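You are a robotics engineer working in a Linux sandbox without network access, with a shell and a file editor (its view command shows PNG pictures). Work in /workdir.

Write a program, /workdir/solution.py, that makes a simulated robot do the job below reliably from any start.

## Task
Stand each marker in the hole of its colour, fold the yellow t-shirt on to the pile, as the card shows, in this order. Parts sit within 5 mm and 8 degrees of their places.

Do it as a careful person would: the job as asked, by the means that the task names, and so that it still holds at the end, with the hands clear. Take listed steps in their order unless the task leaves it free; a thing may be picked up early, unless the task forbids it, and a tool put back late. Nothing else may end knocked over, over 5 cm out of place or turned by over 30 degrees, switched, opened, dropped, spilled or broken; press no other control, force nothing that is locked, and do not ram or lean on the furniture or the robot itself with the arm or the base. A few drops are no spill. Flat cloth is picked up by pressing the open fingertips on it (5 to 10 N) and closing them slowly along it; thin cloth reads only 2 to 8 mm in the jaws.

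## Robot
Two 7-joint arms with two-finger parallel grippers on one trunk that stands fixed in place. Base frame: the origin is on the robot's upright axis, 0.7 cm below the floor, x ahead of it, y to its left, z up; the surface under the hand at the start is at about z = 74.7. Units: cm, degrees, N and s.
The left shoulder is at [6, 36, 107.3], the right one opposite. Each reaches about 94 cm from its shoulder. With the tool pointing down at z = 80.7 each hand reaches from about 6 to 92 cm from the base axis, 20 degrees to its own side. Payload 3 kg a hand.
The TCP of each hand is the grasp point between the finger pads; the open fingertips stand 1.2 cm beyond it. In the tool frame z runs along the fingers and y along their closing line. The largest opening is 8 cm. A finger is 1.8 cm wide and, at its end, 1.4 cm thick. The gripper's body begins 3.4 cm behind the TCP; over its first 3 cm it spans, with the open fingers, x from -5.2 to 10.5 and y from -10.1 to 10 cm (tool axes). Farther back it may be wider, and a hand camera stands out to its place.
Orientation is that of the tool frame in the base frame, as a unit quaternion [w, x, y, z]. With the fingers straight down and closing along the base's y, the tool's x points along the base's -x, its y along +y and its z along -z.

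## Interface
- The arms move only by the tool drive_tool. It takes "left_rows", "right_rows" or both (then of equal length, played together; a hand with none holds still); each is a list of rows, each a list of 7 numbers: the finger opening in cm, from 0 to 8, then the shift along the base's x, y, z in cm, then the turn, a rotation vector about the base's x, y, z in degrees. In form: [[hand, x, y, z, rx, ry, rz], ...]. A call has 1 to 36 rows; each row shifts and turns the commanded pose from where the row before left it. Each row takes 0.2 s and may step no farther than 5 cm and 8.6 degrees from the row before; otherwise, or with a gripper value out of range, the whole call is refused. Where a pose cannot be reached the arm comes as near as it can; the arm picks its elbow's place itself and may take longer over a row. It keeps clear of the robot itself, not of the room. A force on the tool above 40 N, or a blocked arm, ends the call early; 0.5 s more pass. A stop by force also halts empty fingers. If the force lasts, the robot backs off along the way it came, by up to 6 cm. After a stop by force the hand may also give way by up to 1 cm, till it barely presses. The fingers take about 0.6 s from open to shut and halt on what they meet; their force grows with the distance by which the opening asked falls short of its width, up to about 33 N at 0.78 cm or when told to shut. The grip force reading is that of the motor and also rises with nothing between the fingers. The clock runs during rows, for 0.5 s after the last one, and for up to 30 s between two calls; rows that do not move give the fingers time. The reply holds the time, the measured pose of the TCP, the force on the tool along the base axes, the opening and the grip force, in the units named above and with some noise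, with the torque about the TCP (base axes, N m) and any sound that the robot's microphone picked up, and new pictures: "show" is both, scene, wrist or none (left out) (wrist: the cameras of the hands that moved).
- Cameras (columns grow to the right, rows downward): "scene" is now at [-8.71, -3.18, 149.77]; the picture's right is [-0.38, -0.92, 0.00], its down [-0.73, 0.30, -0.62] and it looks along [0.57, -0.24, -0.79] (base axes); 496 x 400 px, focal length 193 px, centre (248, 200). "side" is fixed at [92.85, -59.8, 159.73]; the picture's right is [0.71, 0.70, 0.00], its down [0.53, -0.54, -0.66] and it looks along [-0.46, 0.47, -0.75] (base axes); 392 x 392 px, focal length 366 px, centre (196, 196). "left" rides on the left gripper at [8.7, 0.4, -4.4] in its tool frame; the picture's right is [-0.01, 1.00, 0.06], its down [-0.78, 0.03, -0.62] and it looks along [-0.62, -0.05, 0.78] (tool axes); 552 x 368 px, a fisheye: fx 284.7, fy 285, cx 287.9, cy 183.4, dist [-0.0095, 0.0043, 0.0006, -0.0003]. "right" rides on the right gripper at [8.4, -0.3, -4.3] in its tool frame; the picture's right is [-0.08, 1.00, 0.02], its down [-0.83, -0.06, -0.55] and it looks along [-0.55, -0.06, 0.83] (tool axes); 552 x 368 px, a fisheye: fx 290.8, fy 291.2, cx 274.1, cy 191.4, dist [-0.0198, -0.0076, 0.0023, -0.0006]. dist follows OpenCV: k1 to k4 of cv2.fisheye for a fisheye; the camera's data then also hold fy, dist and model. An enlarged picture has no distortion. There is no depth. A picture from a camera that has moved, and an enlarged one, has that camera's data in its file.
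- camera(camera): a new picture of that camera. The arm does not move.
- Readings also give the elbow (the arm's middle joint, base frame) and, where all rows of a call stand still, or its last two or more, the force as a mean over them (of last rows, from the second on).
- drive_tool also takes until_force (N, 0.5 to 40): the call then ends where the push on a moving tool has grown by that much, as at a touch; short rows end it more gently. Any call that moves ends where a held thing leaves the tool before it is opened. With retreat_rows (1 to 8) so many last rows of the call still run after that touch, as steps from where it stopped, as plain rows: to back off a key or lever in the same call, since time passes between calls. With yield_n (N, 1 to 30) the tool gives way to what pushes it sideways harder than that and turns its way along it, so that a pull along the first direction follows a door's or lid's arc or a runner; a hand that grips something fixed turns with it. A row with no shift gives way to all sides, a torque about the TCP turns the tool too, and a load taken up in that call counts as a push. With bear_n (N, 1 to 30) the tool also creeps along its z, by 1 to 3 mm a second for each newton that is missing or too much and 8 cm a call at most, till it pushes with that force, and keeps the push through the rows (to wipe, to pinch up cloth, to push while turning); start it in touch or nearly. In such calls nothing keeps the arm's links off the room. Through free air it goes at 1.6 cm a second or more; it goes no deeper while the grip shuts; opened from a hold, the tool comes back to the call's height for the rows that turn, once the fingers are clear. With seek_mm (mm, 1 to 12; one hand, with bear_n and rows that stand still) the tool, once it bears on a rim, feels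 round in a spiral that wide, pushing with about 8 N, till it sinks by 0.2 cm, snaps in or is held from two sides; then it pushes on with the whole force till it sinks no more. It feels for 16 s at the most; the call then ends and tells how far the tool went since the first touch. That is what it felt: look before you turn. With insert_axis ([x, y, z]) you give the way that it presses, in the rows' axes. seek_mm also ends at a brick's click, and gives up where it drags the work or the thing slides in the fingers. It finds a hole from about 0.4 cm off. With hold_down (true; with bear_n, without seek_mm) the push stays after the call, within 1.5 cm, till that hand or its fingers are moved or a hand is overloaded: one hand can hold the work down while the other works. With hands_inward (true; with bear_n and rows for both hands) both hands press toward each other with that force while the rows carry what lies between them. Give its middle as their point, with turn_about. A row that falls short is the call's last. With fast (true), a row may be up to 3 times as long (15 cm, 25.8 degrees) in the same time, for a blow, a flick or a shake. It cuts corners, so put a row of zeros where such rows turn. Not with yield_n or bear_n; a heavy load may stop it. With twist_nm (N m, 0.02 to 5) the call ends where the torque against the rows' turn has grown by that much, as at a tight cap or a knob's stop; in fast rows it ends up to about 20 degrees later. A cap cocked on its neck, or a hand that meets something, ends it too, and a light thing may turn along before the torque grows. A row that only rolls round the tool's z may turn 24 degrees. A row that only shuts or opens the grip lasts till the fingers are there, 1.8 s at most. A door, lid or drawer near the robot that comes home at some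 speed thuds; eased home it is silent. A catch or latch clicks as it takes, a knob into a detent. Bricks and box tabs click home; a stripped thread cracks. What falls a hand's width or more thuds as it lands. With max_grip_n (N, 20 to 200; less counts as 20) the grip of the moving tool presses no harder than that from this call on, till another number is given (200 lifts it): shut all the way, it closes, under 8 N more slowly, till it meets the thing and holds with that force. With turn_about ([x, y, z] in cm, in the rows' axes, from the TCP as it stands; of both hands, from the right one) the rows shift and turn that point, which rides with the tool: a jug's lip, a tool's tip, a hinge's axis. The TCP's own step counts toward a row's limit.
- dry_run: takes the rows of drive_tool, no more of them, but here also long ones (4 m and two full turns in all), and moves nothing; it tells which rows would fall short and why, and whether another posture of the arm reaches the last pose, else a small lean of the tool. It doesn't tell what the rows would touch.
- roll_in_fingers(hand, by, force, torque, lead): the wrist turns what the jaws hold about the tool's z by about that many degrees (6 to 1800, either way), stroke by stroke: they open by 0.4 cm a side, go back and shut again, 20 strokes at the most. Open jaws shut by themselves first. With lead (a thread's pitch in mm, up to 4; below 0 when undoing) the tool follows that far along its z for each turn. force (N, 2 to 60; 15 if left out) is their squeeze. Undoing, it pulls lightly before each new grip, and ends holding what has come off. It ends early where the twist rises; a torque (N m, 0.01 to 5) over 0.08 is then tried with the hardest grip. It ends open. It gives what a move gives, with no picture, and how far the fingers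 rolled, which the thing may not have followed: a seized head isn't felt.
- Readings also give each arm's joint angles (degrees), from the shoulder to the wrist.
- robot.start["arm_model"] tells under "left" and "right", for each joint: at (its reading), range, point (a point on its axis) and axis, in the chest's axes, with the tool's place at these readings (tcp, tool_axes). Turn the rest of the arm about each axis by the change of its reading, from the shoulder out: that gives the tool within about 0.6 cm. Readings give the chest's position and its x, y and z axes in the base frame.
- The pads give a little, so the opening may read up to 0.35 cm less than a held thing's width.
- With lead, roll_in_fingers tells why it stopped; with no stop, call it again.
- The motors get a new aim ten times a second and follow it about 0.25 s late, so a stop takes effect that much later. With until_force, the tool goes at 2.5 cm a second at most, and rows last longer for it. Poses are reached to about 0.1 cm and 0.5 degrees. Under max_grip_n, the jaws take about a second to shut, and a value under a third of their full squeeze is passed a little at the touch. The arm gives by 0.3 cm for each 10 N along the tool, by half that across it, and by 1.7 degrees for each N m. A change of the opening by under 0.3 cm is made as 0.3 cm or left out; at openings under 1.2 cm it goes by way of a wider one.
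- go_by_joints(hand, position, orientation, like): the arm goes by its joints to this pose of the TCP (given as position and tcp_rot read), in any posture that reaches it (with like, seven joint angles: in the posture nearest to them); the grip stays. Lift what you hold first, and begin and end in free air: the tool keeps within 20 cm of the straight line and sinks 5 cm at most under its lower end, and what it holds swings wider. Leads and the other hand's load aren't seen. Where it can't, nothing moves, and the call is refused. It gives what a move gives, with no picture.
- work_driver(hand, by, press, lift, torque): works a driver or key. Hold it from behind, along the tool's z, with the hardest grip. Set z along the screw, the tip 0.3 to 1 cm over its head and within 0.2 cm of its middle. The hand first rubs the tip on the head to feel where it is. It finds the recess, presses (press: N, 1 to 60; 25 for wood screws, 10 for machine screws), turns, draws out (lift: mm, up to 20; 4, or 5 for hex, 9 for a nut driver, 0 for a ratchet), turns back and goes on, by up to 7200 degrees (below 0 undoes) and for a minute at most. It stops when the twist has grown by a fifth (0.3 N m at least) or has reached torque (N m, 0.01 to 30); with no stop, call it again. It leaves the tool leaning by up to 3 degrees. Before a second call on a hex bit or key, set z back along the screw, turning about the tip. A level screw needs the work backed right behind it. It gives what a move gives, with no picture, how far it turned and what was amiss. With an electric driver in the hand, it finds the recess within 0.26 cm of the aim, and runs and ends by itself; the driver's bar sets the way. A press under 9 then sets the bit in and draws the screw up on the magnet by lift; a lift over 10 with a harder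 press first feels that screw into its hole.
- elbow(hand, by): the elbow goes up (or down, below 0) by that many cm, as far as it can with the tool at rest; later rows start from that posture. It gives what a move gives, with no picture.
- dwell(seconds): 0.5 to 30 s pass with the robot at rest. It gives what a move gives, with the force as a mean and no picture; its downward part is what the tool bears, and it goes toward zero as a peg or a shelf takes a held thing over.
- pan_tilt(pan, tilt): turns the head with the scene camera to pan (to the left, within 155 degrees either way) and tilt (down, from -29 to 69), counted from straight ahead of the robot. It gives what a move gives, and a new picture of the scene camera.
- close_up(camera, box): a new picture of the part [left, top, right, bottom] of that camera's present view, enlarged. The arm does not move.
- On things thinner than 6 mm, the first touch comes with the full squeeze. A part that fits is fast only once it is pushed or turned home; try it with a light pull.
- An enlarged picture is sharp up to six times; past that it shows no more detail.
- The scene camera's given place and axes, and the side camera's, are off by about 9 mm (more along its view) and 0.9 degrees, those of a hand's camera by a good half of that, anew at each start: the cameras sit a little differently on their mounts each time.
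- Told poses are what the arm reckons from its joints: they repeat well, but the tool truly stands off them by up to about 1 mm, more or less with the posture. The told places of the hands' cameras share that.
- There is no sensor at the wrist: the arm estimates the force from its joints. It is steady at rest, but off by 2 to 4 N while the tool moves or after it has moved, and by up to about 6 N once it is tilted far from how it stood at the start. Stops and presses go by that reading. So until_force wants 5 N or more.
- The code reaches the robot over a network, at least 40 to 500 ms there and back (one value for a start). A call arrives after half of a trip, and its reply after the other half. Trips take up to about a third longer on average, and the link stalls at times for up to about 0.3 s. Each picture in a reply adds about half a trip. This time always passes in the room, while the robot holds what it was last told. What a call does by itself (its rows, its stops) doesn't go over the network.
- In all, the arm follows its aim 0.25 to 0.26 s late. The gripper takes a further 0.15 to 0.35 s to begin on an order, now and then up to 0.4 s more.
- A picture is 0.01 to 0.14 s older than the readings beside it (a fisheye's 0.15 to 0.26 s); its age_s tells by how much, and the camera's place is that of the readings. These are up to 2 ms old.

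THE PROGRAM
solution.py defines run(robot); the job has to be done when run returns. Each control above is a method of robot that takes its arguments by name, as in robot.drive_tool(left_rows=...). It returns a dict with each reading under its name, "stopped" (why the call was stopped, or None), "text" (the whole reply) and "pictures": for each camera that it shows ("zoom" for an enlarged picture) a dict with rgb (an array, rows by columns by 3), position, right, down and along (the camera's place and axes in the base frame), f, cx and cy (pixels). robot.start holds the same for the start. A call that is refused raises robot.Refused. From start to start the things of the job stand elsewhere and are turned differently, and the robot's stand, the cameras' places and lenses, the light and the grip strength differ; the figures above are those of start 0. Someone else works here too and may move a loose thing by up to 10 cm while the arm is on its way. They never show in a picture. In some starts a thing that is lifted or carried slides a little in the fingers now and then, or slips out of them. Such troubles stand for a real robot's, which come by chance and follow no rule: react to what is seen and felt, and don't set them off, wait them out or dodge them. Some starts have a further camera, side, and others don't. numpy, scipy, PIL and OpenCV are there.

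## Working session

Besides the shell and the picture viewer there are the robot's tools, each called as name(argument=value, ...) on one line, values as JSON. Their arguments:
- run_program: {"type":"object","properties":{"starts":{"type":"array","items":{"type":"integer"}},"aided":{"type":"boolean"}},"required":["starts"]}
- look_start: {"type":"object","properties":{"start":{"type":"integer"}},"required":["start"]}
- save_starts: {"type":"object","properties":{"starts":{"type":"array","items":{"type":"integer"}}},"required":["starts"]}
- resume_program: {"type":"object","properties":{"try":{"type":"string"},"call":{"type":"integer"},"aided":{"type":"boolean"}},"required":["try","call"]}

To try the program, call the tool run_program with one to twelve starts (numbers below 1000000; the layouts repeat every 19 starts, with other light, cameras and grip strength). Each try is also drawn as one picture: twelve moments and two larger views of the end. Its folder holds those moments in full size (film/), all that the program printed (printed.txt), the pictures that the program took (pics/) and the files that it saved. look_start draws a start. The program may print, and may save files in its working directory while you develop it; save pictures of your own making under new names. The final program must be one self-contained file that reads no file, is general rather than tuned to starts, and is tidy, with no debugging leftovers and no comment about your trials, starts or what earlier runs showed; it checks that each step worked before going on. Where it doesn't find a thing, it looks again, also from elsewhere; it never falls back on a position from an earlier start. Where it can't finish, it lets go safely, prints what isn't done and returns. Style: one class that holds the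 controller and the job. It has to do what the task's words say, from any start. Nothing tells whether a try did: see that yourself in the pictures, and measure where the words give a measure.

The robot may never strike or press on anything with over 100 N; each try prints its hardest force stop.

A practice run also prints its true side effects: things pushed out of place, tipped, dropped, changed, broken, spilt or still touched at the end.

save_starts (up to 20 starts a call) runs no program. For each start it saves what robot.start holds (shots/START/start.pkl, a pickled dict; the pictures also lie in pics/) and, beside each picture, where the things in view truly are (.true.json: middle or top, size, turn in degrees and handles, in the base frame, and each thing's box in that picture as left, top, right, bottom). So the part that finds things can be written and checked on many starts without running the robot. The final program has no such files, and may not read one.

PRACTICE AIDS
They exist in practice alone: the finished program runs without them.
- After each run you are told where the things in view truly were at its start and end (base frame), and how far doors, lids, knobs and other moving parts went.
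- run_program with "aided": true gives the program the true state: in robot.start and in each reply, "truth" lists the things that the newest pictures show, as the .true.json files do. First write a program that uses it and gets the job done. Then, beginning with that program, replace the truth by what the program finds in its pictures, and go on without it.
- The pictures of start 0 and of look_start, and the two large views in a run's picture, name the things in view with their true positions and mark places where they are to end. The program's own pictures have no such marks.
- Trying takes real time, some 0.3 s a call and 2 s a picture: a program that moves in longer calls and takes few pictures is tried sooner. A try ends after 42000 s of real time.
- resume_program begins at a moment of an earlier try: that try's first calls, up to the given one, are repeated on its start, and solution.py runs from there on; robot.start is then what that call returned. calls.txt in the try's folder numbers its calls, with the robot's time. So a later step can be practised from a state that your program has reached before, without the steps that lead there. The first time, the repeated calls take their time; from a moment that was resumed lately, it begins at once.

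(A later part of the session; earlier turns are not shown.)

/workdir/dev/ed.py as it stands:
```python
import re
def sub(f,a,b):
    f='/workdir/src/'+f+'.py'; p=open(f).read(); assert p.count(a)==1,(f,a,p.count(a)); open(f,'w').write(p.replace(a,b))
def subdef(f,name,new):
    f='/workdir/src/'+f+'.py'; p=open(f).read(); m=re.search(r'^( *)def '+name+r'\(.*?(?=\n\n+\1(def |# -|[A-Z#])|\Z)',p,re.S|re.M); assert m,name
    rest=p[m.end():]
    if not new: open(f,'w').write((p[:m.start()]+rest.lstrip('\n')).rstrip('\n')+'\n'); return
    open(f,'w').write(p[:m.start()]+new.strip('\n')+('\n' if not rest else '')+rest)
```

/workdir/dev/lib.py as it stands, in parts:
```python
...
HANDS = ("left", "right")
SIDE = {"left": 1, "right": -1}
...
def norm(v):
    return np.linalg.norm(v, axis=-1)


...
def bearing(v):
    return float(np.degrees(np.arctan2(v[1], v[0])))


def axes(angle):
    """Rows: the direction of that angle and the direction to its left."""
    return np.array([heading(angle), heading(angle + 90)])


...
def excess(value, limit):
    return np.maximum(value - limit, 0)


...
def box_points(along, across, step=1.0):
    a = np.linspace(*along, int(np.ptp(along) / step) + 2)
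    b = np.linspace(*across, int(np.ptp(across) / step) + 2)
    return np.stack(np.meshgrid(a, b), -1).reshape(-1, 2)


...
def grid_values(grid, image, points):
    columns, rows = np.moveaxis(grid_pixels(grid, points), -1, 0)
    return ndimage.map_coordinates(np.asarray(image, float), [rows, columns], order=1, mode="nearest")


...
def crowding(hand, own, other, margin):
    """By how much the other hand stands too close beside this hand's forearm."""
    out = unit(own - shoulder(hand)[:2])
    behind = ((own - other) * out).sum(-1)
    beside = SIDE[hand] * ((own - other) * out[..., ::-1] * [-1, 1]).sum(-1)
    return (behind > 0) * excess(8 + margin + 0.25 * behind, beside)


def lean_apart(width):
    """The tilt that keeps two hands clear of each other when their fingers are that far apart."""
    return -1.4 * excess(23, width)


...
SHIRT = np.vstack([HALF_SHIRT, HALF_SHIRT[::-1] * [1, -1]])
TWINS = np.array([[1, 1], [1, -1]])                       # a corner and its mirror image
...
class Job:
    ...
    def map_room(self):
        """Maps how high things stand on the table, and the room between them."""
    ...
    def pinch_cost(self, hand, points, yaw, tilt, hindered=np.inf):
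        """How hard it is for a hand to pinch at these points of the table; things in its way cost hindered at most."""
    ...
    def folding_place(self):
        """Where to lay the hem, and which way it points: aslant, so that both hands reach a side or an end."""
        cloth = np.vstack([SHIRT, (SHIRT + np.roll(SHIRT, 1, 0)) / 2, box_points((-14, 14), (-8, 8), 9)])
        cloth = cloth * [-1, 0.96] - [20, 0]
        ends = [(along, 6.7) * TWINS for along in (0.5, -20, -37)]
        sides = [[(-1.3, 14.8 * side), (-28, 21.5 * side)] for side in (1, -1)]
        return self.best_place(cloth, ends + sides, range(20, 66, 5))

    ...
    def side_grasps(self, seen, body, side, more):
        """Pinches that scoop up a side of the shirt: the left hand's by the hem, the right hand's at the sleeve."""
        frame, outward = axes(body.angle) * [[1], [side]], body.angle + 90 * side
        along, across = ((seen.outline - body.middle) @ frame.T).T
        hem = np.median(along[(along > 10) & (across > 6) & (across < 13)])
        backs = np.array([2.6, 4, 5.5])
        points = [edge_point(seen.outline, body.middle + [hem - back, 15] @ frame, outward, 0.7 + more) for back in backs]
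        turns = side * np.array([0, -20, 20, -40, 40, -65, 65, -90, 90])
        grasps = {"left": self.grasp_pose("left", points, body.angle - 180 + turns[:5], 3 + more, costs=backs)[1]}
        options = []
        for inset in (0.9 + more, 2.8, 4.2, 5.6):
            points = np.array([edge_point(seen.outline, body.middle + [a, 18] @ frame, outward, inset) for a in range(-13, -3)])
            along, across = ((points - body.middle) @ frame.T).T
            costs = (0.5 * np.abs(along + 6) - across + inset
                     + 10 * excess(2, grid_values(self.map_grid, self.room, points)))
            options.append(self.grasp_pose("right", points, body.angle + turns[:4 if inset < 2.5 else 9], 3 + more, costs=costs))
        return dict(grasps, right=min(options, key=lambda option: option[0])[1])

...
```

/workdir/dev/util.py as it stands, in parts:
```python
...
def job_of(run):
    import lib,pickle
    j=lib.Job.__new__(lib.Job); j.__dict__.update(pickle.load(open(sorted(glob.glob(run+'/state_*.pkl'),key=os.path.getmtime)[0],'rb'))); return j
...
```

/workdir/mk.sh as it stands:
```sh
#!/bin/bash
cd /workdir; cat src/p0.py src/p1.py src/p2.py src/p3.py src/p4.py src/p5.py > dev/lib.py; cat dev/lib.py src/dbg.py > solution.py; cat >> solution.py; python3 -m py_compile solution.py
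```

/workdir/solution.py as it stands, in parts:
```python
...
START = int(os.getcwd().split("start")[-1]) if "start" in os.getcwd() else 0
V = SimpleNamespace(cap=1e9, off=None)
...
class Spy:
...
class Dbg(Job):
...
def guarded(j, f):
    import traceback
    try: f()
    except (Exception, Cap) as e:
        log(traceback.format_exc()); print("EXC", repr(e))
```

View /workdir/tmp/a.png

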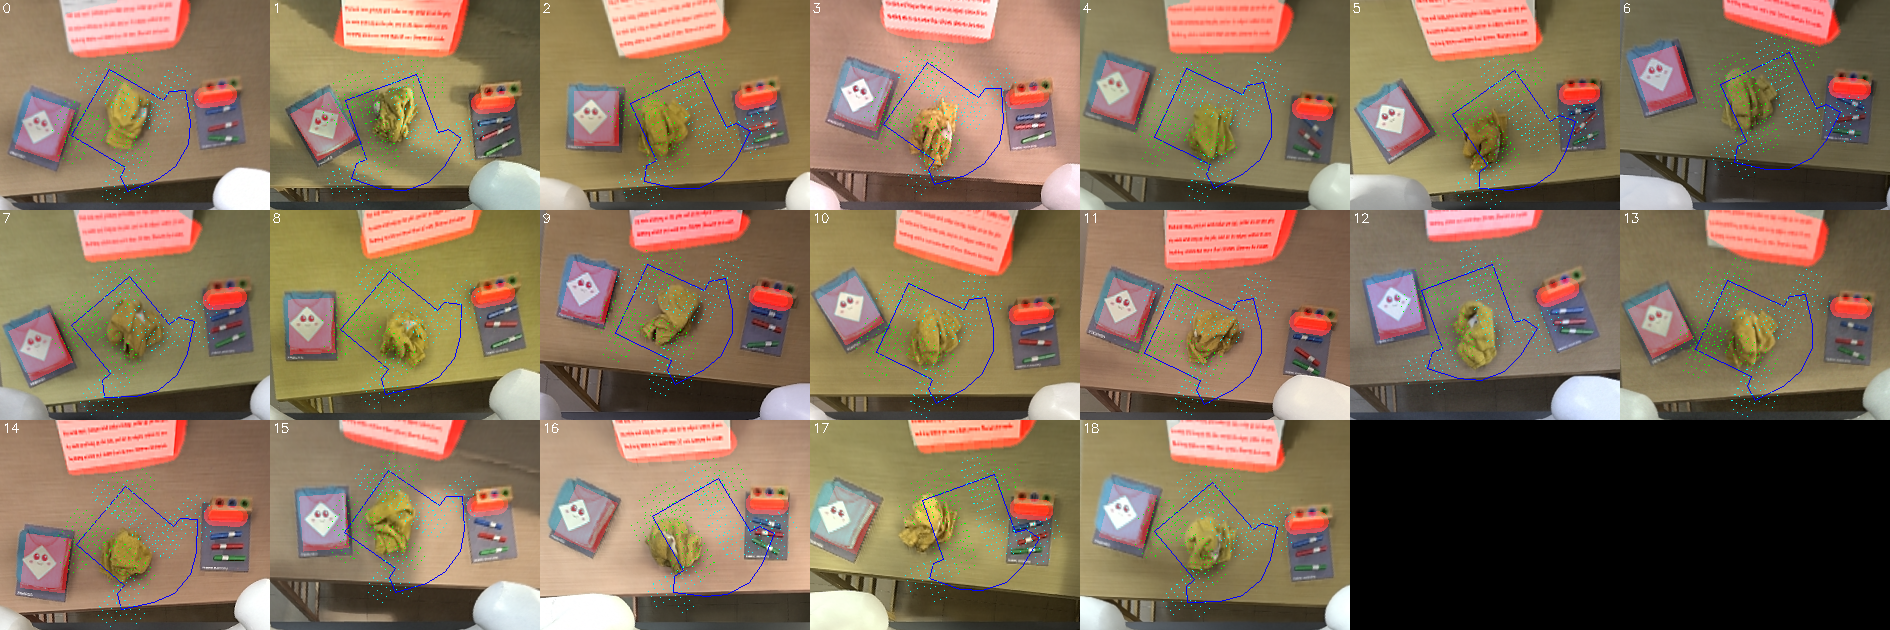

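```bash
cd /workdir/dev; cat > t32.py <<'EOF'
from util import *; from lib import *; import lib,re,pickle,time
np.set_printoptions(precision=1,suppress=True,linewidth=200)
def terms(self,origin,way):
    cloth = np.vstack([SHIRT, (SHIRT + np.roll(SHIRT, 1, 0)) / 2, box_points((-14, 14), (-8, 8), 9)])* [-1, 0.96] - [20, 0]
    pairs=[(along, 6.7) * TWINS for along in (0.5, -20, -37)]+[[(-1.3, 14.8 * side), (-28, 21.5 * side)] for side in (1, -1)]
    points=origin+cloth@axes(way); T=[(excess(1.5, grid_values(self.map_grid, self.room, points)) ** 2).sum(-1) / 3,excess(1, grid_values(self.map_grid, self.flat, points)).sum(-1) / 4]; C=[];P=[]
    for pair in np.array(pairs) @ axes(way):
        facing, lean = bearing(pair[0] - pair[1]) - 90, lean_apart(norm(pair[0] - pair[1]))
        leeway = ([(0, lean + sway) for sway in (0, -8, 8)] if lean else [(turn, tilt) for turn in (0, -30, 30) for tilt in (0, -15, 24)])
        for hand, own, other in zip(HANDS, pair, pair[::-1]):
            yaw, hindered = facing - 90 * SIDE[hand], 40 if lean else 14
            P.append(np.min([self.pinch_cost(hand, origin + own, yaw + turn, tilt, hindered)+ abs(turn) / 8 for turn, tilt in leeway], 0))
            C.append(crowding(hand, origin + own, origin + other, 1 if lean else 0) ** 2 / 4)
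    return np.array(T),np.array(P),np.array(C)
for r in sorted(glob.glob('../runs/030*')+glob.glob('../runs/029*')):
    if not glob.glob(r+'/state*'): continue
    j=job_of(r); j.map_room(); e,f=j.folding_place(); print(r[-7:],int(r.split('start')[1])%19,e,f,*terms(j,e,f))
EOF
python3 t32.py
```

```text
start57 0 [63.9  2.4] 20 [0.4 0.1] [0.7 0.7 0.7 0.7 0.7 5.6 0.5 0.2 2.2 0. ] [0.  0.  0.  0.  0.  0.  0.6 0.  0.  0. ]
start58 1 [62.9 -4.4] 20 [0.7 0.4] [0.7 0.7 0.7 0.7 0.7 9.  0.1 0.  7.6 0. ] [0. 0. 0. 0. 0. 0. 0. 0. 0. 0.]
start59 2 [63.1  9.7] 25 [1.1 2.3] [0.7 0.7 0.7 0.7 0.7 1.9 0.6 0.1 0.  1.9] [0.  0.  0.  0.  0.  0.  1.1 0.  0.  0. ]
start60 3 [66.9  0.3] 20 [0.3 1.2] [0.7 0.7 0.7 0.7 0.7 3.8 0.5 0.  7.3 3.8] [0.  0.  0.  0.  0.  0.  0.3 0.  0.  0. ]
start61 4 [58.9 12.3] 55 [1.6 0.4] [0.7 0.7 0.7 0.7 0.7 0.7 0.  0.  3.  0. ] [0. 0. 0. 0. 0. 0. 0. 0. 0. 0.]
start62 5 [61.5 16.3] 30 [1.  6.1] [0.7 0.7 0.7 0.7 0.7 0.7 0.7 0.  0.  1.9] [0.  0.  0.  0.  0.  0.  1.7 0.  0.  0. ]
start63 6 [70.9 10. ] 20 [5.9 7.6] [0.7 3.1 0.7 0.7 0.7 0.7 1.1 0.  3.5 3.8] [0.  0.  0.  0.  0.  0.  9.1 0.  0.  0. ]
start64 7 [62.  16.1] 35 [0. 0.] [0.7 0.7 0.7 0.7 0.7 0.7 0.2 0.  0.  0. ] [0. 0. 0. 0. 0. 0. 0. 0. 0. 0.]
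start66 9 [61.5 10.5] 65 [3.4 0.7] [0.7 1.3 0.7 0.7 0.7 0.7 0.  0.  3.8 0. ] [0.  0.  0.  0.1 0.  3.1 0.  0.  0.  0. ]
start67 10 [57.3  9.2] 55 [1.7 0.6] [0.7 0.7 0.7 0.7 0.7 0.7 0.  0.  0.  3. ] [0.  0.  0.  0.  0.  0.1 0.  0.  0.  0. ]
start68 11 [56.5  1.2] 55 [2.3 0.5] [0.7 0.7 0.7 0.7 0.7 1.3 0.  3.  6.8 0. ] [0.  0.  0.  0.  0.  2.2 0.  0.  0.  0. ]
start69 12 [69.7 -2.8] 20 [2.2 0.9] [ 0.7  0.7  0.7  0.7  0.7  2.9  0.3  0.  19.4  0. ] [0. 0. 0. 0. 0. 0. 0. 0. 0. 0.]
start70 13 [55.5 16.3] 65 [1.2 0.9] [0.7 0.7 0.7 0.7 0.7 0.7 0.  0.  0.  0. ] [0.  0.  0.  0.  0.  0.6 0.  0.  0.  0. ]
start71 14 [53.9 15.5] 65 [2.4 0.5] [0.7 0.7 0.7 0.7 0.7 0.7 0.  0.  6.8 0. ] [0.  0.  0.  0.  0.  0.6 0.  0.  0.  0. ]
start72 15 [71.3 -0.1] 20 [6.  4.1] [ 0.7  0.7  0.7  0.7  0.7  0.7 14.5  0.  17.3  0. ] [0.  0.  0.  0.  0.  0.  0.7 0.  0.  0. ]
start73 16 [64.7 18.9] 30 [11.2 11.1] [0.7 6.6 0.7 0.7 1.1 0.7 0.9 0.  0.  0. ] [0.  0.  0.  0.  0.  0.  4.6 0.  0.  0. ]
start74 17 [68.9 12.4] 20 [15.5 12.7] [ 0.7  2.5  0.7 12.9  0.7  0.7  1.3  0.2  0.4  0. ] [ 0.   0.   0.   0.   0.   0.  12.3  0.   0.   0. ]
start75 18 [61.6 16.2] 40 [1.3 0.4] [0.7 1.  0.7 0.7 0.7 0.7 0.  0.  6.8 0. ] [0. 0. 0. 0. 0. 0. 0. 0. 0. 0.]
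start76 0 [55.1  8.5] 60 [4.4 1. ] [0.7 0.7 0.7 0.7 0.7 0.7 0.  1.7 6.8 3.8] [0.  0.  0.  0.  0.  1.1 0.  0.  0.  0. ]
start77 1 [58.6 -0.3] 45 [4.7 1.7] [ 0.7  0.7  0.7  0.7  0.7  2.7 14.   0.7  6.8  0. ] [0. 0. 0. 0. 0. 0. 0. 0. 0. 0.]
start78 2 [61.1  9. ] 25 [7.9 3.8] [0.7 0.7 0.7 0.7 0.7 3.6 0.5 0.2 0.  0. ] [0.  0.  0.  0.  0.  0.  0.5 0.  0.  0. ]
start79 3 [59.3 10.8] 55 [6.  1.6] [ 0.7  0.7  0.7  0.7  0.7  0.7  0.   0.   3.  14. ] [0. 0. 0. 0. 0. 0. 0. 0. 0. 0.]
start80 4 [55.3 14.1] 65 [2.9 0.6] [ 0.7  0.7  0.7  0.7  0.7  0.7  0.   0.  14.   0. ] [0.  0.  0.  0.  0.  1.1 0.  0.  0.  0. ]
```

```bash
cd /workdir/dev; python3 - <<'EOF'
from ed import *
sub('p4','''                    yaw, hindered = facing - 90 * SIDE[hand], 40 if lean else 14
''','''                    yaw, hindered = facing - 90 * SIDE[hand], 40 if lean or hand == "left" else 16
''')
sub('p5','backs = np.array([2.6, 4, 5.5])','backs = np.array([2.6, 4, 5.5, 7.5, 10])')
EOF
sed -i 's/40 if lean else 14/40 if lean or hand=="left" else 16/' t32.py; ../mk.sh </dev/null; python3 t32.py | cut -c1-170
```

```text
start57 0 [63.9  2.4] 20 [0.4 0.1] [0.7 0.7 0.7 0.7 0.7 5.6 0.5 0.2 2.2 0. ] [0.  0.  0.  0.  0.  0.  0.6 0.  0.  0. ]
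start58 1 [62.9 -5.4] 20 [0.7 0.2] [0.7 0.7 0.7 0.7 0.7 9.3 0.  0.  8.7 0. ] [0. 0. 0. 0. 0. 0. 0. 0. 0. 0.]
start59 2 [63.1  8.7] 25 [1.1 3.2] [0.7 0.7 0.7 0.7 0.7 2.4 0.5 0.  0.  1.9] [0.  0.  0.  0.  0.  0.  0.6 0.  0.  0. ]
start60 3 [66.9  0.3] 20 [0.3 1.2] [0.7 0.7 0.7 0.7 0.7 3.8 0.5 0.  7.3 3.8] [0.  0.  0.  0.  0.  0.  0.3 0.  0.  0. ]
start61 4 [57.1 13.4] 60 [2.7 0.6] [0.7 0.7 0.7 0.7 0.7 0.7 0.  0.  0.  0. ] [0.  0.  0.  0.  0.  0.2 0.  0.  0.  0. ]
start62 5 [61.5 16.3] 30 [1.  6.1] [0.7 0.7 0.7 0.7 0.7 0.7 0.7 0.  0.  1.9] [0.  0.  0.  0.  0.  0.  1.7 0.  0.  0. ]
start63 6 [70.9 10. ] 20 [5.9 7.6] [0.7 3.1 0.7 0.7 0.7 0.7 1.1 0.  3.5 3.8] [0.  0.  0.  0.  0.  0.  9.1 0.  0.  0. ]
start64 7 [62.  16.1] 35 [0. 0.] [0.7 0.7 0.7 0.7 0.7 0.7 0.2 0.  0.  0. ] [0. 0. 0. 0. 0. 0. 0. 0. 0. 0.]
start66 9 [60.5 10.5] 65 [6.7 1.2] [0.7 0.7 0.7 0.7 0.7 0.7 0.  0.  0.  0. ] [0.  0.  0.  0.1 0.  3.  0.  0.  0.  0. ]
start67 10 [57.3  9.2] 55 [1.7 0.6] [0.7 0.7 0.7 0.7 0.7 0.7 0.  0.  0.  3. ] [0.  0.  0.  0.  0.  0.1 0.  0.  0.  0. ]
start68 11 [56.5  0.2] 55 [2.2 0.5] [0.7 0.7 0.7 0.7 0.7 1.4 0.  3.  6.8 0. ] [0.  0.  0.  0.  0.  2.7 0.  0.  0.  0. ]
start69 12 [69.7 -4.8] 20 [2.6 0.8] [ 0.7  0.7  0.7  0.7  0.7  3.5  0.2  0.  26.8  0. ] [0. 0. 0. 0. 0. 0. 0. 0. 0. 0.]
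start70 13 [54.5 17.3] 65 [2.9 1. ] [0.7 0.7 0.7 0.7 0.7 0.7 0.  0.  0.  0. ] [0.  0.  0.  0.  0.  0.3 0.  0.  0.  0. ]
start71 14 [53.9 15.5] 65 [2.4 0.5] [0.7 0.7 0.7 0.7 0.7 0.7 0.  0.  6.8 0. ] [0.  0.  0.  0.  0.  0.6 0.  0.  0.  0. ]
start72 15 [60.1  1.2] 65 [16.3  3.2] [ 0.7  0.7  0.7  0.7  0.7 13.5  0.   3.   3.6  3.8] [0.  0.  0.  1.5 0.  9.4 0.  0.  0.  0. ]
start73 16 [64.7 18.9] 30 [11.2 11.1] [0.7 6.6 0.7 0.7 1.1 0.7 0.9 0.  0.  0. ] [0.  0.  0.  0.  0.  0.  4.6 0.  0.  0. ]
start74 17 [68.9 12.4] 20 [15.5 12.7] [ 0.7  2.5  0.7 12.9  0.7  0.7  1.3  0.2  0.4  0. ] [ 0.   0.   0.   0.   0.   0.  12.3  0.   0.   0. ]
start75 18 [55.5 21.3] 65 [3.2 0.6] [0.7 5.5 0.7 0.7 0.7 0.7 0.  0.  0.  0. ] [0. 0. 0. 0. 0. 0. 0. 0. 0. 0.]
start76 0 [54.1  8.5] 60 [8.8 1.7] [0.7 0.7 0.7 0.7 0.7 0.7 0.  2.1 6.8 3.8] [0. 0. 0. 0. 0. 1. 0. 0. 0. 0.]
start77 1 [60.1 -6.8] 20 [15.4  3. ] [ 0.7  0.7  0.7  0.7  0.7 11.9  0.   0.1  7.4  1.4] [0. 0. 0. 0. 0. 0. 0. 0. 0. 0.]
start78 2 [61.1  9. ] 25 [7.9 3.8] [0.7 0.7 0.7 0.7 0.7 3.6 0.5 0.2 0.  0. ] [0.  0.  0.  0.  0.  0.  0.5 0.  0.  0. ]
start79 3 [57.5 12.9] 60 [8.4 1.8] [0.7 0.7 0.7 0.7 0.7 0.7 0.  0.  0.  3. ] [0.  0.  0.  0.  0.  0.3 0.  0.  0.  0. ]
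start80 4 [53.3 14.1] 65 [11.   1.9] [0.7 0.7 0.7 0.7 0.7 0.7 0.  0.  3.  0. ] [0.  0.  0.  0.  0.  0.9 0.  0.  0.  0. ]
```

```bash
cd /workdir; cat > dev/full.py <<'EOF'
def run(robot):
    V.cap = 3000
    V.off = {84: np.array([1.0, 1.5, 6]), 90: np.array([-1.5, -1, -6]), 99: np.array([0, 0, 10])}.get(START)
    j = Dbg(Spy(robot)); guarded(j, j.run)
EOF
./mk.sh < dev/full.py; grep -n "^def run" solution.py
```

```text
1822:def run(robot):
1968:def run(robot):
```

run_program(starts=[82,91,92,93,88,96,84,85,87,90,98,99], aided=true)

```text
start 82: the program ran to its end; ended at 730 s after 300 calls; force stops 2, the hardest at 40 N; side effects: none; picture: runs/031_start82/film.png
truly, at the start (base frame, cm): fabric marker middle [48.9, -24.5, 75.6], turned 7.0 degrees; fabric marker middle [55.2, -24.5, 75.6], turned -24.0 degrees; fabric marker middle [43.5, -22.9, 75.6], turned -7.0 degrees; yellow t-shirt middle [54.6, 16.4, 77.5], its own corners (two of the hem, then the upper outer ends) [[46.7, 16.6, 74.5], [54.0, 16.9, 74.4], [58.7, 6.2, 74.4], [49.8, 24.5, 74.4]], the middle of its top edge [62.8, 13.5, 74.8], 20% lying open; marker board middle [53.0, -23.6, 74.6], turned -95.0 degrees; marker stand middle [61.8, -24.5, 76.9], turned -95.0 degrees
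truly, at the end (base frame, cm): fabric marker middle [62.3, -20.2, 81.4], turned -21.0 degrees; fabric marker middle [61.9, -24.5, 81.4], turned -21.0 degrees; fabric marker middle [61.4, -28.8, 81.4], turned -21.0 degrees; yellow t-shirt middle [66.5, 44.0, 80.3], its own corners (two of the hem, then the upper outer ends) [[75.8, 45.5, 79.3], [76.1, 39.4, 79.3], [67.9, 40.6, 80.6], [66.4, 47.3, 79.6]], the middle of its top edge [77.2, 44.9, 78.7], 26% lying open
Not done: the t-shirt is not on the pile in its place: 'NoneType' object has no attribute 'middle'

start 91: the program ran to its end; ended at 469 s after 183 calls; force stops 0; side effects: none; picture: runs/031_start91/film.png
truly, at the start (base frame, cm): fabric marker middle [49.3, -47.5, 74.3], turned -12.0 degrees; fabric marker middle [54.5, -46.0, 74.3], turned -14.0 degrees; fabric marker middle [44.0, -48.2, 74.3], turned 10.0 degrees; yellow t-shirt middle [54.1, -8.5, 75.7], its own corners (two of the hem, then the upper outer ends) [[59.4, -5.2, 73.2], [53.0, -5.2, 73.2], [43.9, -5.7, 74.9], [57.6, -14.5, 73.2]], the middle of its top edge [43.6, -3.1, 73.9], 19% lying open; marker board middle [53.9, -47.5, 73.4], turned -83.0 degrees; marker stand middle [63.1, -46.3, 75.6], turned -83.0 degrees; folded t-shirt middle [56.5, 18.6, 76.6]; folded t-shirt middle [56.8, 18.9, 74.6]; shirt board middle [56.2, 18.9, 73.4], turned -87.0 degrees
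truly, at the end (base frame, cm): fabric marker middle [62.7, -42.4, 79.9], turned -12.0 degrees; fabric marker middle [63.2, -46.5, 79.9], turned -22.0 degrees; fabric marker middle [63.7, -50.7, 79.9], turned -33.0 degrees; yellow t-shirt middle [46.5, -12.7, 73.8], its own corners (two of the hem, then the upper outer ends) [[67.6, 0.8, 74.2], [65.3, -28.6, 74.1], [38.2, -32.2, 73.8], [35.5, 10.3, 73.9]], the middle of its top edge [44.6, -10.9, 73.6], 69% lying open
EXC Cap()

start 92: the program ran to its end; ended at 744 s after 265 calls; force stops 0; side effects: none; picture: runs/031_start92/film.png
truly, at the start (base frame, cm): fabric marker middle [51.6, -44.0, 75.5], turned 173.0 degrees; fabric marker middle [55.6, -43.1, 75.5], turned -15.0 degrees; fabric marker middle [46.7, -42.6, 75.5], turned -28.0 degrees; yellow t-shirt middle [46.3, -6.4, 77.2], its own corners (two of the hem, then the upper outer ends) [[57.2, -5.1, 74.4], [49.9, -4.6, 74.3], [47.1, -11.7, 74.3], [43.5, -14.8, 74.3]], the middle of its top edge [38.0, -9.6, 74.3], 23% lying open; marker board middle [55.2, -43.2, 74.5], turned -92.0 degrees; marker stand middle [64.2, -43.4, 76.9], turned -92.0 degrees
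truly, at the end (base frame, cm): fabric marker middle [64.4, -38.9, 81.5], turned -16.0 degrees; fabric marker middle [64.4, -43.5, 81.5], turned -21.0 degrees; fabric marker middle [64.3, -48.0, 81.5], turned -30.0 degrees; yellow t-shirt middle [48.2, 3.5, 76.4], its own corners (two of the hem, then the upper outer ends) [[57.4, -6.6, 74.9], [55.4, -14.4, 74.9], [46.4, 10.5, 77.9], [46.4, 4.3, 76.7]], the middle of its top edge [47.8, 0.4, 77.5], 26% lying open
EXC Cap()

start 93: the program ran to its end; ended at 659 s after 272 calls; force stops 2, the hardest at 52 N; side effects: none; picture: runs/031_start93/film.png
truly, at the start (base frame, cm): fabric marker middle [48.6, -16.5, 74.6], turned -164.0 degrees; fabric marker middle [53.7, -14.5, 74.6], turned 14.0 degrees; fabric marker middle [43.9, -14.2, 74.6], turned 5.0 degrees; yellow t-shirt middle [53.7, 24.0, 76.4], its own corners (two of the hem, then the upper outer ends) [[61.6, 23.6, 73.4], [54.4, 23.5, 73.4], [49.9, 34.3, 73.4], [58.3, 15.7, 73.4]], the middle of its top edge [45.6, 27.1, 73.8], 20% lying open; marker stand middle [61.5, -16.3, 76.0], turned -95.0 degrees; marker board middle [52.4, -15.6, 73.6], turned -95.0 degrees; tea towel middle [64.3, -58.1, 75.0], its own corners [[52.2, -61.0, 73.4], [61.5, -57.1, 73.4], [71.3, -65.1, 73.4], [62.7, -47.5, 73.4]], 24% lying open
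truly, at the end (base frame, cm): fabric marker middle [61.9, -11.8, 80.7], turned -6.0 degrees; fabric marker middle [61.5, -16.4, 80.7], turned 14.0 degrees; fabric marker middle [61.1, -20.9, 80.7], turned -19.0 degrees; yellow t-shirt middle [56.3, 57.2, 79.3], its own corners (two of the hem, then the upper outer ends) [[62.7, 50.7, 78.9], [59.3, 49.1, 78.3], [62.2, 58.1, 79.2], [55.6, 49.6, 80.1]], the middle of its top edge [64.2, 48.5, 78.0], 25% lying open
Not done: the t-shirt is not on the pile in its place: 'NoneType' object has no attribute 'middle'

start 88: the program ran to its end; ended at 713 s after 241 calls; force stops 0; side effects: none; picture: runs/031_start88/film.png
truly, at the start (base frame, cm): fabric marker middle [51.1, -47.6, 75.1], turned -178.0 degrees; fabric marker middle [55.5, -46.5, 75.1], turned -176.0 degrees; fabric marker middle [47.4, -50.3, 75.1], turned 177.0 degrees; yellow t-shirt middle [44.9, -10.2, 77.4], its own corners (two of the hem, then the upper outer ends) [[37.8, -13.0, 74.0], [44.4, -14.9, 74.0], [54.9, -10.4, 74.1], [34.9, -10.0, 73.9]], the middle of its top edge [42.0, -11.2, 74.1], 18% lying open; marker board middle [55.4, -46.9, 74.1], turned -69.0 degrees; folded t-shirt middle [58.4, 20.8, 77.4]; marker stand middle [64.2, -43.6, 76.6], turned -69.0 degrees; folded t-shirt middle [58.6, 21.2, 75.4]
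truly, at the end (base frame, cm): fabric marker middle [62.2, -38.5, 81.5], turned -10.0 degrees; fabric marker middle [63.8, -42.9, 81.5], turned -27.0 degrees; fabric marker middle [65.5, -47.4, 81.5], turned -36.0 degrees; yellow t-shirt middle [45.8, -4.5, 76.0], its own corners (two of the hem, then the upper outer ends) [[56.1, -16.0, 74.0], [47.0, -21.8, 74.8], [49.3, -12.8, 77.1], [45.5, -2.3, 77.0]], the middle of its top edge [48.1, -4.2, 75.5], 27% lying open
EXC Cap()

start 96: the program ran to its end; ended at 1855 s after 803 calls; force stops 0; side effects: none; picture: runs/031_start96/film.png
truly, at the start (base frame, cm): fabric marker middle [43.0, -49.9, 75.1], turned 23.0 degrees; fabric marker middle [47.5, -49.5, 75.1], turned 10.0 degrees; fabric marker middle [37.3, -51.4, 75.1], turned 26.0 degrees; yellow t-shirt middle [49.2, -9.8, 76.8], its own corners (two of the hem, then the upper outer ends) [[42.9, -15.3, 73.9], [47.8, -16.2, 74.6], [52.6, -17.2, 73.8], [41.6, -9.6, 73.8]], the middle of its top edge [54.4, -10.2, 73.9], 18% lying open; marker stand middle [56.5, -49.7, 76.6], turned -84.0 degrees; marker board middle [47.2, -50.6, 74.0], turned -84.0 degrees; folded t-shirt middle [46.8, 17.9, 77.3]; folded t-shirt middle [46.9, 18.3, 75.3]; shirt board middle [46.5, 18.1, 74.0], turned -61.0 degrees; folding card middle [87.4, -11.8, 87.0], turned -93.0 degrees
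truly, at the end (base frame, cm): fabric marker middle [56.1, -44.8, 81.4], turned -9.0 degrees; fabric marker middle [56.7, -49.8, 81.4], turned -9.0 degrees; fabric marker middle [57.1, -54.4, 81.4], turned -9.0 degrees; yellow t-shirt middle [35.6, -22.2, 74.4], its own corners (two of the hem, then the upper outer ends) [[57.4, -30.6, 74.0], [47.2, -1.7, 74.6], [26.9, -4.3, 73.8], [33.9, -48.6, 76.4]], the middle of its top edge [38.8, -24.5, 74.3], 65% lying open
EXC Cap()

start 84: the program ran to its end; ended at 698 s after 260 calls; force stops 0; side effects: none; picture: runs/031_start84/film.png
truly, at the start (base frame, cm): fabric marker middle [50.5, -44.1, 76.1], turned -179.0 degrees; fabric marker middle [55.4, -44.7, 76.1], turned 20.0 degrees; fabric marker middle [43.8, -46.3, 76.1], turned 21.0 degrees; yellow t-shirt middle [45.2, -5.7, 78.0], its own corners (two of the hem, then the upper outer ends) [[50.2, -1.9, 75.0], [46.0, -4.6, 75.0], [36.0, -10.5, 74.9], [54.4, -7.8, 74.9]], the middle of its top edge [43.7, -14.0, 75.1], 21% lying open; marker board middle [53.6, -43.7, 75.1], turned -78.0 degrees
truly, at the end (base frame, cm): fabric marker middle [62.1, -37.1, 82.4], turned -46.0 degrees; fabric marker middle [63.0, -41.7, 82.4], turned 2.0 degrees; fabric marker middle [64.0, -46.4, 82.4], turned -28.0 degrees; yellow t-shirt middle [45.3, 3.6, 76.9], its own corners (two of the hem, then the upper outer ends) [[59.2, -10.8, 76.0], [47.9, -16.6, 77.6], [44.8, 15.1, 74.9], [47.3, 6.0, 79.8]], the middle of its top edge [52.0, 12.6, 75.3], 34% lying open
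EXC Cap()

start 85: the program ran to its end; ended at 736 s after 259 calls; force stops 0; side effects: none; picture: runs/031_start85/film.png
truly, at the start (base frame, cm): fabric marker middle [50.0, -42.1, 74.6], turned -20.0 degrees; fabric marker middle [55.1, -42.1, 74.6], turned -16.0 degrees; fabric marker middle [42.8, -40.5, 74.6], turned 3.0 degrees; yellow t-shirt middle [53.7, -5.3, 75.8], its own corners (two of the hem, then the upper outer ends) [[62.1, -8.1, 73.4], [56.7, -5.4, 73.4], [48.7, 6.6, 73.3], [57.3, -11.8, 73.3]], the middle of its top edge [44.4, -0.5, 73.8], 22% lying open; marker board middle [53.0, -42.5, 73.5], turned -101.0 degrees; marker stand middle [61.8, -44.3, 76.0], turned -101.0 degrees; folded t-shirt middle [64.2, 28.4, 76.7]; folded t-shirt middle [64.6, 28.6, 74.8]; shirt board middle [64.1, 28.8, 73.5], turned -105.0 degrees
truly, at the end (base frame, cm): fabric marker middle [62.7, -39.6, 80.8], turned -26.0 degrees; fabric marker middle [61.8, -44.2, 80.8], turned -27.0 degrees; fabric marker middle [60.9, -48.9, 80.8], turned -26.0 degrees; yellow t-shirt middle [48.4, 1.9, 75.2], its own corners (two of the hem, then the upper outer ends) [[50.9, -15.0, 73.4], [58.2, -9.8, 73.4], [51.1, 5.6, 75.5], [48.2, 0.1, 73.3]], the middle of its top edge [52.7, 8.1, 74.4], 25% lying open
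EXC Cap()

start 87: the program ran to its end; ended at 671 s after 265 calls; force stops 0; side effects: none; picture: runs/031_start87/film.png
truly, at the start (base frame, cm): fabric marker middle [37.8, -52.3, 75.8], turned -35.0 degrees; fabric marker middle [44.9, -52.6, 75.8], turned 171.0 degrees; fabric marker middle [33.6, -52.0, 75.8], turned -26.0 degrees; yellow t-shirt middle [45.4, -14.8, 77.6], its own corners (two of the hem, then the upper outer ends) [[41.3, -20.0, 75.6], [39.7, -19.7, 74.7], [47.7, -23.7, 74.6], [37.8, -7.4, 74.6]], the middle of its top edge [51.9, -16.8, 75.0], 19% lying open; marker stand middle [51.9, -54.5, 77.1], turned -98.0 degrees; marker board middle [43.0, -53.4, 74.8], turned -98.0 degrees; folded t-shirt middle [57.1, 19.0, 78.1]
truly, at the end (base frame, cm): fabric marker middle [52.6, -50.3, 81.5], turned -23.0 degrees; fabric marker middle [52.0, -54.7, 81.5], turned -23.0 degrees; fabric marker middle [51.4, -58.9, 81.5], turned -23.0 degrees; yellow t-shirt middle [40.6, -8.1, 76.6], its own corners (two of the hem, then the upper outer ends) [[44.0, -23.3, 75.4], [47.0, -26.8, 77.3], [36.6, -4.0, 77.8], [40.5, -5.7, 74.6]], the middle of its top edge [41.5, -6.7, 77.6], 23% lying open
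EXC Cap()

start 90: the program ran to its end; ended at 719 s after 288 calls; force stops 0; side effects: none; picture: runs/031_start90/film.png
truly, at the start (base frame, cm): fabric marker middle [45.3, -37.0, 76.1], turned -179.0 degrees; fabric marker middle [49.8, -36.5, 76.1], turned 6.0 degrees; fabric marker middle [40.8, -37.8, 76.1], turned 179.0 degrees; yellow t-shirt middle [41.4, 2.9, 77.5], its own corners (two of the hem, then the upper outer ends) [[36.9, -0.1, 74.8], [38.4, 3.1, 77.6], [49.1, -1.4, 74.8], [37.8, 11.5, 74.8]], the middle of its top edge [52.1, 3.6, 75.9], 21% lying open; folding card middle [88.8, 6.2, 87.9], turned -82.0 degrees; marker board middle [49.7, -36.7, 75.0], turned -92.0 degrees; marker stand middle [59.0, -37.0, 77.5], turned -92.0 degrees
truly, at the end (base frame, cm): fabric marker middle [59.0, -32.4, 82.3], turned -17.0 degrees; fabric marker middle [58.9, -37.1, 82.3], turned -31.0 degrees; fabric marker middle [58.9, -41.7, 82.3], turned -17.0 degrees; yellow t-shirt middle [45.5, 7.2, 76.5], its own corners (two of the hem, then the upper outer ends) [[57.3, -8.7, 74.8], [41.3, -14.2, 74.9], [41.9, 2.3, 76.4], [43.9, 14.8, 78.2]], the middle of its top edge [50.8, 15.3, 75.7], 33% lying open
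EXC Cap()

start 98: the program ran to its end; ended at 594 s after 215 calls; force stops 0; side effects: none; picture: runs/031_start98/film.png
truly, at the start (base frame, cm): fabric marker middle [45.9, -36.7, 74.7], turned 5.0 degrees; fabric marker middle [49.5, -37.4, 74.7], turned 7.0 degrees; fabric marker middle [41.6, -39.3, 74.7], turned 17.0 degrees; yellow t-shirt middle [41.9, 1.1, 76.3], its own corners (two of the hem, then the upper outer ends) [[45.3, 4.5, 73.6], [41.7, -0.1, 74.5], [30.0, 2.7, 73.5], [52.8, -6.1, 73.5]], the middle of its top edge [32.6, -1.7, 73.6], 23% lying open; marker board middle [49.8, -37.2, 73.7], turned -83.0 degrees; marker stand middle [58.1, -36.2, 76.1], turned -83.0 degrees; folded t-shirt middle [57.7, 28.9, 77.0]; folded t-shirt middle [58.1, 29.1, 75.0]; shirt board middle [57.6, 29.3, 73.7], turned -109.0 degrees; tea towel middle [62.5, -79.5, 75.1], its own corners [[50.6, -83.0, 73.5], [59.7, -78.7, 73.5], [69.9, -86.2, 73.5], [60.4, -69.1, 73.5]], 24% lying open
truly, at the end (base frame, cm): fabric marker middle [57.6, -31.6, 80.8], turned -8.0 degrees; fabric marker middle [58.2, -36.2, 80.8], turned -8.0 degrees; fabric marker middle [58.8, -40.8, 80.8], turned -8.0 degrees; yellow t-shirt middle [39.8, -1.8, 74.6], its own corners (two of the hem, then the upper outer ends) [[47.5, 14.0, 73.6], [35.2, 18.6, 73.6], [56.0, -5.3, 74.7], [42.0, -9.2, 75.0]], the middle of its top edge [37.4, -22.2, 73.6], 45% lying open
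EXC Cap()

start 99: the program ran to its end; ended at 683 s after 241 calls; force stops 0; side effects: none; picture: runs/031_start99/film.png
truly, at the start (base frame, cm): fabric marker middle [40.5, -39.8, 75.3], turned 140.0 degrees; fabric marker middle [45.9, -40.7, 75.3], turned -45.0 degrees; fabric marker middle [35.7, -38.4, 75.3], turned -23.0 degrees; yellow t-shirt middle [42.4, -0.4, 76.9], its own corners (two of the hem, then the upper outer ends) [[33.9, -0.6, 74.9], [39.2, -4.7, 74.1], [51.3, -8.7, 74.1], [35.7, 1.5, 74.1]], the middle of its top edge [48.1, -0.7, 74.7], 20% lying open; marker stand middle [53.6, -41.6, 76.6], turned -96.0 degrees; marker board middle [44.9, -40.6, 74.3], turned -96.0 degrees; folding card middle [88.3, -5.4, 87.3], turned -89.0 degrees; tea towel middle [57.0, -82.3, 75.7], its own corners [[45.0, -85.4, 74.1], [54.2, -81.4, 74.1], [64.1, -89.3, 74.1], [55.3, -71.8, 74.1]], 24% lying open
truly, at the end (base frame, cm): fabric marker middle [53.9, -37.5, 80.8], turned 13.0 degrees; fabric marker middle [53.6, -41.5, 80.8], turned -21.0 degrees; fabric marker middle [53.1, -45.7, 80.8], turned -11.0 degrees; yellow t-shirt middle [42.7, 12.8, 76.1], its own corners (two of the hem, then the upper outer ends) [[48.9, -3.5, 74.7], [47.6, -5.7, 76.8], [45.6, 14.8, 76.6], [41.6, 18.9, 76.3]], the middle of its top edge [50.0, 17.2, 74.5], 26% lying open
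EXC Cap()
```

```bash
cd /workdir; for r in runs/031_*; do echo "== $r $(grep '^#' $r/log.txt | tail -1 | cut -d' ' -f1-3)"; awk '/^#/{n=$1" "$3} /^PUT_DOWN|^FLAWS|^edges/{print n, $0}' $r/log.txt | cut -c1-230 | head -14; done
```

```text
== runs/031_start82 #300 t=729.0 real=4130
#221 real=3747 edges [[-0.9, -1.6, 6.2], [1.2, 0.2, -5.1], [0.3, 0.1, -0.2], [0.5, -0.9, 3.9]]
#225 real=3785 edges [[-0.9, -1.6, 6.2], [0.7, 0.2, -3.3], [0.2, 0.1, 0.3], [0.5, -0.9, 3.9]]
#225 real=3785 FLAWS []
#275 real=4086 PUT_DOWN the pile could not be slid to its place
#288 real=4110 PUT_DOWN the pile and the markers' board are not to be seen
#288 real=4110 PUT_DOWN 'NoneType' object has no attribute 'middle'
#299 real=4130 PUT_DOWN the pile and the markers' board are not to be seen
#299 real=4130 PUT_DOWN 'NoneType' object has no attribute 'middle'
== runs/031_start84 #260 t=697.8 real=4469
#224 real=3906 edges [[1.7, 0.9, -2.5], [2.0, 1.0, -6.4], [0.9, 0.2, -3.2], [-2.2, -2.8, -6.7]]
#228 real=3951 edges [[1.9, 0.9, -2.7], [1.5, 0.6, -4.6], [0.9, 0.3, -3.2], [-2.2, -2.7, -6.5]]
#232 real=3992 edges [[0.9, 0.5, -2.6], [1.6, 0.8, -5.2], [0.9, 0.4, -3.4], [-2.2, -2.7, -6.5]]
#236 real=4027 edges [[0.9, 0.5, -2.6], [1.5, 1.0, -4.6], [0.9, 0.3, -3.6], [-2.2, -2.8, -6.9]]
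#240 real=4059 edges [[0.9, 0.5, -2.6], [1.4, 1.0, -6.6], [0.9, 0.3, -3.6], [-2.2, -2.8, -6.9]]
#244 real=4098 edges [[0.9, 0.5, -2.6], [1.3, 0.8, -2.6], [0.9, 0.3, -3.6], [-2.2, -2.8, -6.9]]
#244 real=4098 FLAWS ["the t-shirt is not on the pile's edges", 'the t-shirt is not square']
#254 real=4461 PUT_DOWN None
== runs/031_start85 #259 t=735.6 real=4657
#222 real=4171 edges [[0.9, 0.0, -3.0], [1.8, 0.7, -6.4], [0.4, 0.1, -1.3], [1.1, -0.6, 4.8]]
#226 real=4207 edges [[0.9, 0.1, -3.0], [1.3, 0.7, -4.4], [0.4, 0.0, -1.3], [1.1, -0.6, 4.8]]
#230 real=4237 edges [[0.9, 0.1, -3.0], [1.3, 0.7, -3.6], [0.4, 0.0, -1.1], [1.1, -0.6, 4.8]]
#234 real=4264 edges [[0.9, 0.1, -3.0], [1.3, 0.7, -3.4], [0.4, 0.0, -1.9], [1.1, -0.6, 4.8]]
#238 real=4289 edges [[0.9, 0.1, -3.0], [1.2, 0.7, -3.2], [0.4, 0.0, -1.3], [1.1, -0.6, 4.8]]
#242 real=4312 edges [[0.9, 0.1, -3.0], [1.2, 0.7, -3.0], [0.4, 0.0, -1.1], [1.1, -0.6, 5.4]]
#242 real=4312 FLAWS ["the t-shirt is not of the pile's size", 'the t-shirt is not square']
#253 real=4648 PUT_DOWN None
== runs/031_start87 #265 t=670.5 real=4172
#229 real=3585 edges [[1.0, 0.4, 2.3], [-0.2, -0.6, -5.2], [0.0, -0.4, 3.9], [1.5, -0.2, 5.7]]
#233 real=3624 edges [[1.0, 0.5, 2.3], [-0.1, -0.6, -4.7], [0.0, -0.4, 3.9], [1.4, -0.2, 5.9]]
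#237 real=3661 edges [[1.0, 0.5, 2.3], [-0.1, -0.6, -4.7], [0.0, -0.4, 4.6], [1.3, -0.2, 5.4]]
#241 real=3698 edges [[1.0, 0.4, 2.3], [-0.1, -0.6, -4.7], [0.0, -0.4, 3.9], [1.3, -0.2, 5.4]]
#245 real=3735 edges [[1.0, 0.5, 2.2], [-0.2, -0.6, -5.2], [0.0, -0.4, 3.9], [1.3, -0.0, 5.4]]
#249 real=3766 edges [[1.0, 0.5, 2.2], [-0.2, -0.6, -5.2], [0.0, -0.4, 4.6], [1.3, -0.1, 5.4]]
#249 real=3766 FLAWS ['the t-shirt does not show its picture in the middle']
#259 real=4162 PUT_DOWN None
== runs/031_start88 #241 t=712.0 real=4460
#204 real=3882 edges [[0.8, -0.9, 3.4], [0.3, -0.1, 8.6], [2.3, 1.6, 5.5], [0.9, 0.1, 4.8]]
#208 real=3928 edges [[0.8, -0.9, 3.4], [0.3, -0.1, 8.4], [2.1, 1.5, 0.9], [0.9, 0.1, 4.8]]
#212 real=3969 edges [[0.8, -0.9, 3.4], [0.3, -0.1, 8.4], [1.8, 1.4, -1.3], [0.9, 0.0, 4.8]]
#216 real=4002 edges [[0.8, -0.9, 3.4], [0.3, -0.1, 8.6], [1.9, 1.4, 0.1], [0.9, 0.0, 4.8]]
#220 real=4042 edges [[0.8, -0.9, 3.4], [0.3, -0.2, 8.6], [1.7, 1.4, 0.1], [0.9, 0.0, 4.0]]
#224 real=4075 edges [[0.8, -0.9, 3.4], [0.3, -0.2, 8.6], [1.7, 1.3, -0.1], [0.9, -0.0, 4.8]]
#224 real=4075 FLAWS ["the t-shirt is not of the pile's size"]
#235 real=4450 PUT_DOWN None
== runs/031_start90 #288 t=718.8 real=4150
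#202 real=3562 edges [[-3.3, -4.0, -0.2], [1.4, -0.0, -2.7], [2.5, 2.2, 5.1], [0.6, -0.2, 1.6]]
#216 real=3590 edges [[-3.3, -4.0, -0.0], [1.4, -0.0, -3.1], [2.5, 2.2, 4.9], [0.6, -0.2, 1.6]]
#230 real=3619 edges [[-3.3, -4.1, -0.0], [1.4, -0.0, -3.1], [2.5, 2.2, 4.9], [0.6, -0.2, 2.0]]
#244 real=3645 edges [[-3.3, -4.0, -0.0], [1.4, -0.1, -2.9], [2.5, 2.2, 5.1], [0.6, -0.2, 1.6]]
#258 real=3671 edges [[-3.3, -4.0, -0.2], [1.4, -0.1, -2.9], [2.5, 2.2, 4.9], [0.6, -0.2, 1.8]]
#272 real=3696 edges [[-3.3, -4.0, -0.0], [1.4, -0.1, -2.7], [2.5, 2.2, 4.9], [0.8, -0.2, 1.8]]
#272 real=3696 FLAWS ["the t-shirt is not of the pile's size", "the t-shirt is not on the pile's edges"]
#282 real=4141 PUT_DOWN None
== runs/031_start91 #183 t=468.6 real=3354
== runs/031_start92 #265 t=743.8 real=4648
#228 real=4093 edges [[1.4, 0.8, 4.0], [2.5, 2.0, -0.5], [0.6, -0.4, 6.2], [0.6, 0.1, 5.7]]
#232 real=4144 edges [[1.3, 0.9, 3.7], [2.1, 1.6, -6.8], [0.6, -0.3, 6.2], [0.8, 0.2, 4.9]]
#236 real=4185 edges [[1.4, 0.9, 3.5], [1.9, 1.5, -6.9], [0.6, -0.3, 6.7], [0.8, 0.2, 5.3]]
#240 real=4224 edges [[1.4, 0.9, 3.5], [1.9, 1.5, -6.9], [0.6, -0.4, 6.7], [0.8, 0.2, 5.3]]
#244 real=4257 edges [[1.4, 0.9, 3.5], [1.8, 1.5, -6.7], [0.6, -0.3, 6.7], [0.8, 0.2, 5.8]]
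#248 real=4288 edges [[1.4, 0.9, 3.5], [1.8, 1.5, -6.7], [0.6, -0.3, 6.7], [0.8, 0.2, 5.8]]
#248 real=4288 FLAWS ["the t-shirt is not of the pile's size"]
#259 real=4639 PUT_DOWN None
== runs/031_start93 #272 t=658.6 real=3885
#218 real=3481 edges [[-0.2, -1.3, -3.4], [0.8, -0.0, -5.9], [0.9, 0.7, 0.4], [-1.3, -2.2, 3.5]]
#218 real=3481 FLAWS []
#245 real=3838 PUT_DOWN the pile could not be slid to its place
#259 real=3863 PUT_DOWN the pile is not to be seen
#259 real=3863 PUT_DOWN 'NoneType' object has no attribute 'middle'
#271 real=3884 PUT_DOWN the pile is not to be seen
#271 real=3884 PUT_DOWN 'NoneType' object has no attribute 'middle'
== runs/031_start96 #803 t=1854.6 real=3894
#366 real=2309 PUT_DOWN the t-shirt could not be spread out
#600 real=2820 PUT_DOWN the t-shirt could not be spread out
== runs/031_start98 #215 t=593.1 real=3356
#199 real=2923 PUT_DOWN the t-shirt slipped out of the fingers
== runs/031_start99 #241 t=682.0 real=4261
#204 real=3731 edges [[1.1, -0.7, -4.8], [0.9, -1.3, -4.7], [1.3, 0.2, -3.3], [0.1, -0.7, -9.1]]
#208 real=3756 edges [[1.1, -0.7, -4.8], [0.9, -1.3, -4.7], [1.3, 0.2, -3.3], [0.1, -0.7, -9.1]]
#212 real=3784 edges [[1.0, -0.8, -4.6], [0.9, -1.3, -4.7], [1.3, 0.2, -3.3], [0.2, -0.7, -8.7]]
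#216 real=3814 edges [[1.1, -0.7, -4.8], [0.9, -1.3, -4.7], [1.3, 0.2, -3.3], [0.2, -0.7, -8.9]]
#220 real=3843 edges [[1.1, -0.7, -4.8], [0.8, -1.6, -4.5], [1.2, 0.2, -1.8], [0.2, -0.7, -8.9]]
#224 real=3871 edges [[1.0, -0.7, -4.6], [0.9, -1.3, -4.7], [1.2, 0.2, -1.8], [0.2, -0.7, -8.7]]
#224 real=3871 FLAWS ["the t-shirt is not of the pile's size", 'the t-shirt is not square']
#235 real=4250 PUT_DOWN None
```

```bash
cd /workdir; cat vr.py; python3 vr.py 110 18 0 runs/031_*
```

```text
# vr.py size ncol first run... : one row per run
import sys; sys.path.insert(0,'/workdir/dev')
from util import *
S,n,f0=int(sys.argv[1]),int(sys.argv[2]),int(sys.argv[3]); ims=[];L=[]
for r in sys.argv[4:]:
    al=[f for f in sorted(glob.glob(r+'/v*.png'),key=lambda f:int(f.split('/v')[-1].split('_')[0])) if 'top' not in f][f0:f0+n]
    for f in al:
        im=np.array(Image.open(f).convert('RGB'))
        if im.shape[0]==380: c=im.shape[1]//2; im=im[45:345,c-150:c+150]
        ims.append(cv2.resize(im,(S,S),interpolation=cv2.INTER_AREA)); L.append(r.split('start')[1]+' '+f.split('/v')[-1][:-4].replace('spread_',''))
    ims+=[np.zeros((S,S,3),np.uint8)]*(n-len(al)); L+=['']*(n-len(al))
sheet(ims,n,labels=L)
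```

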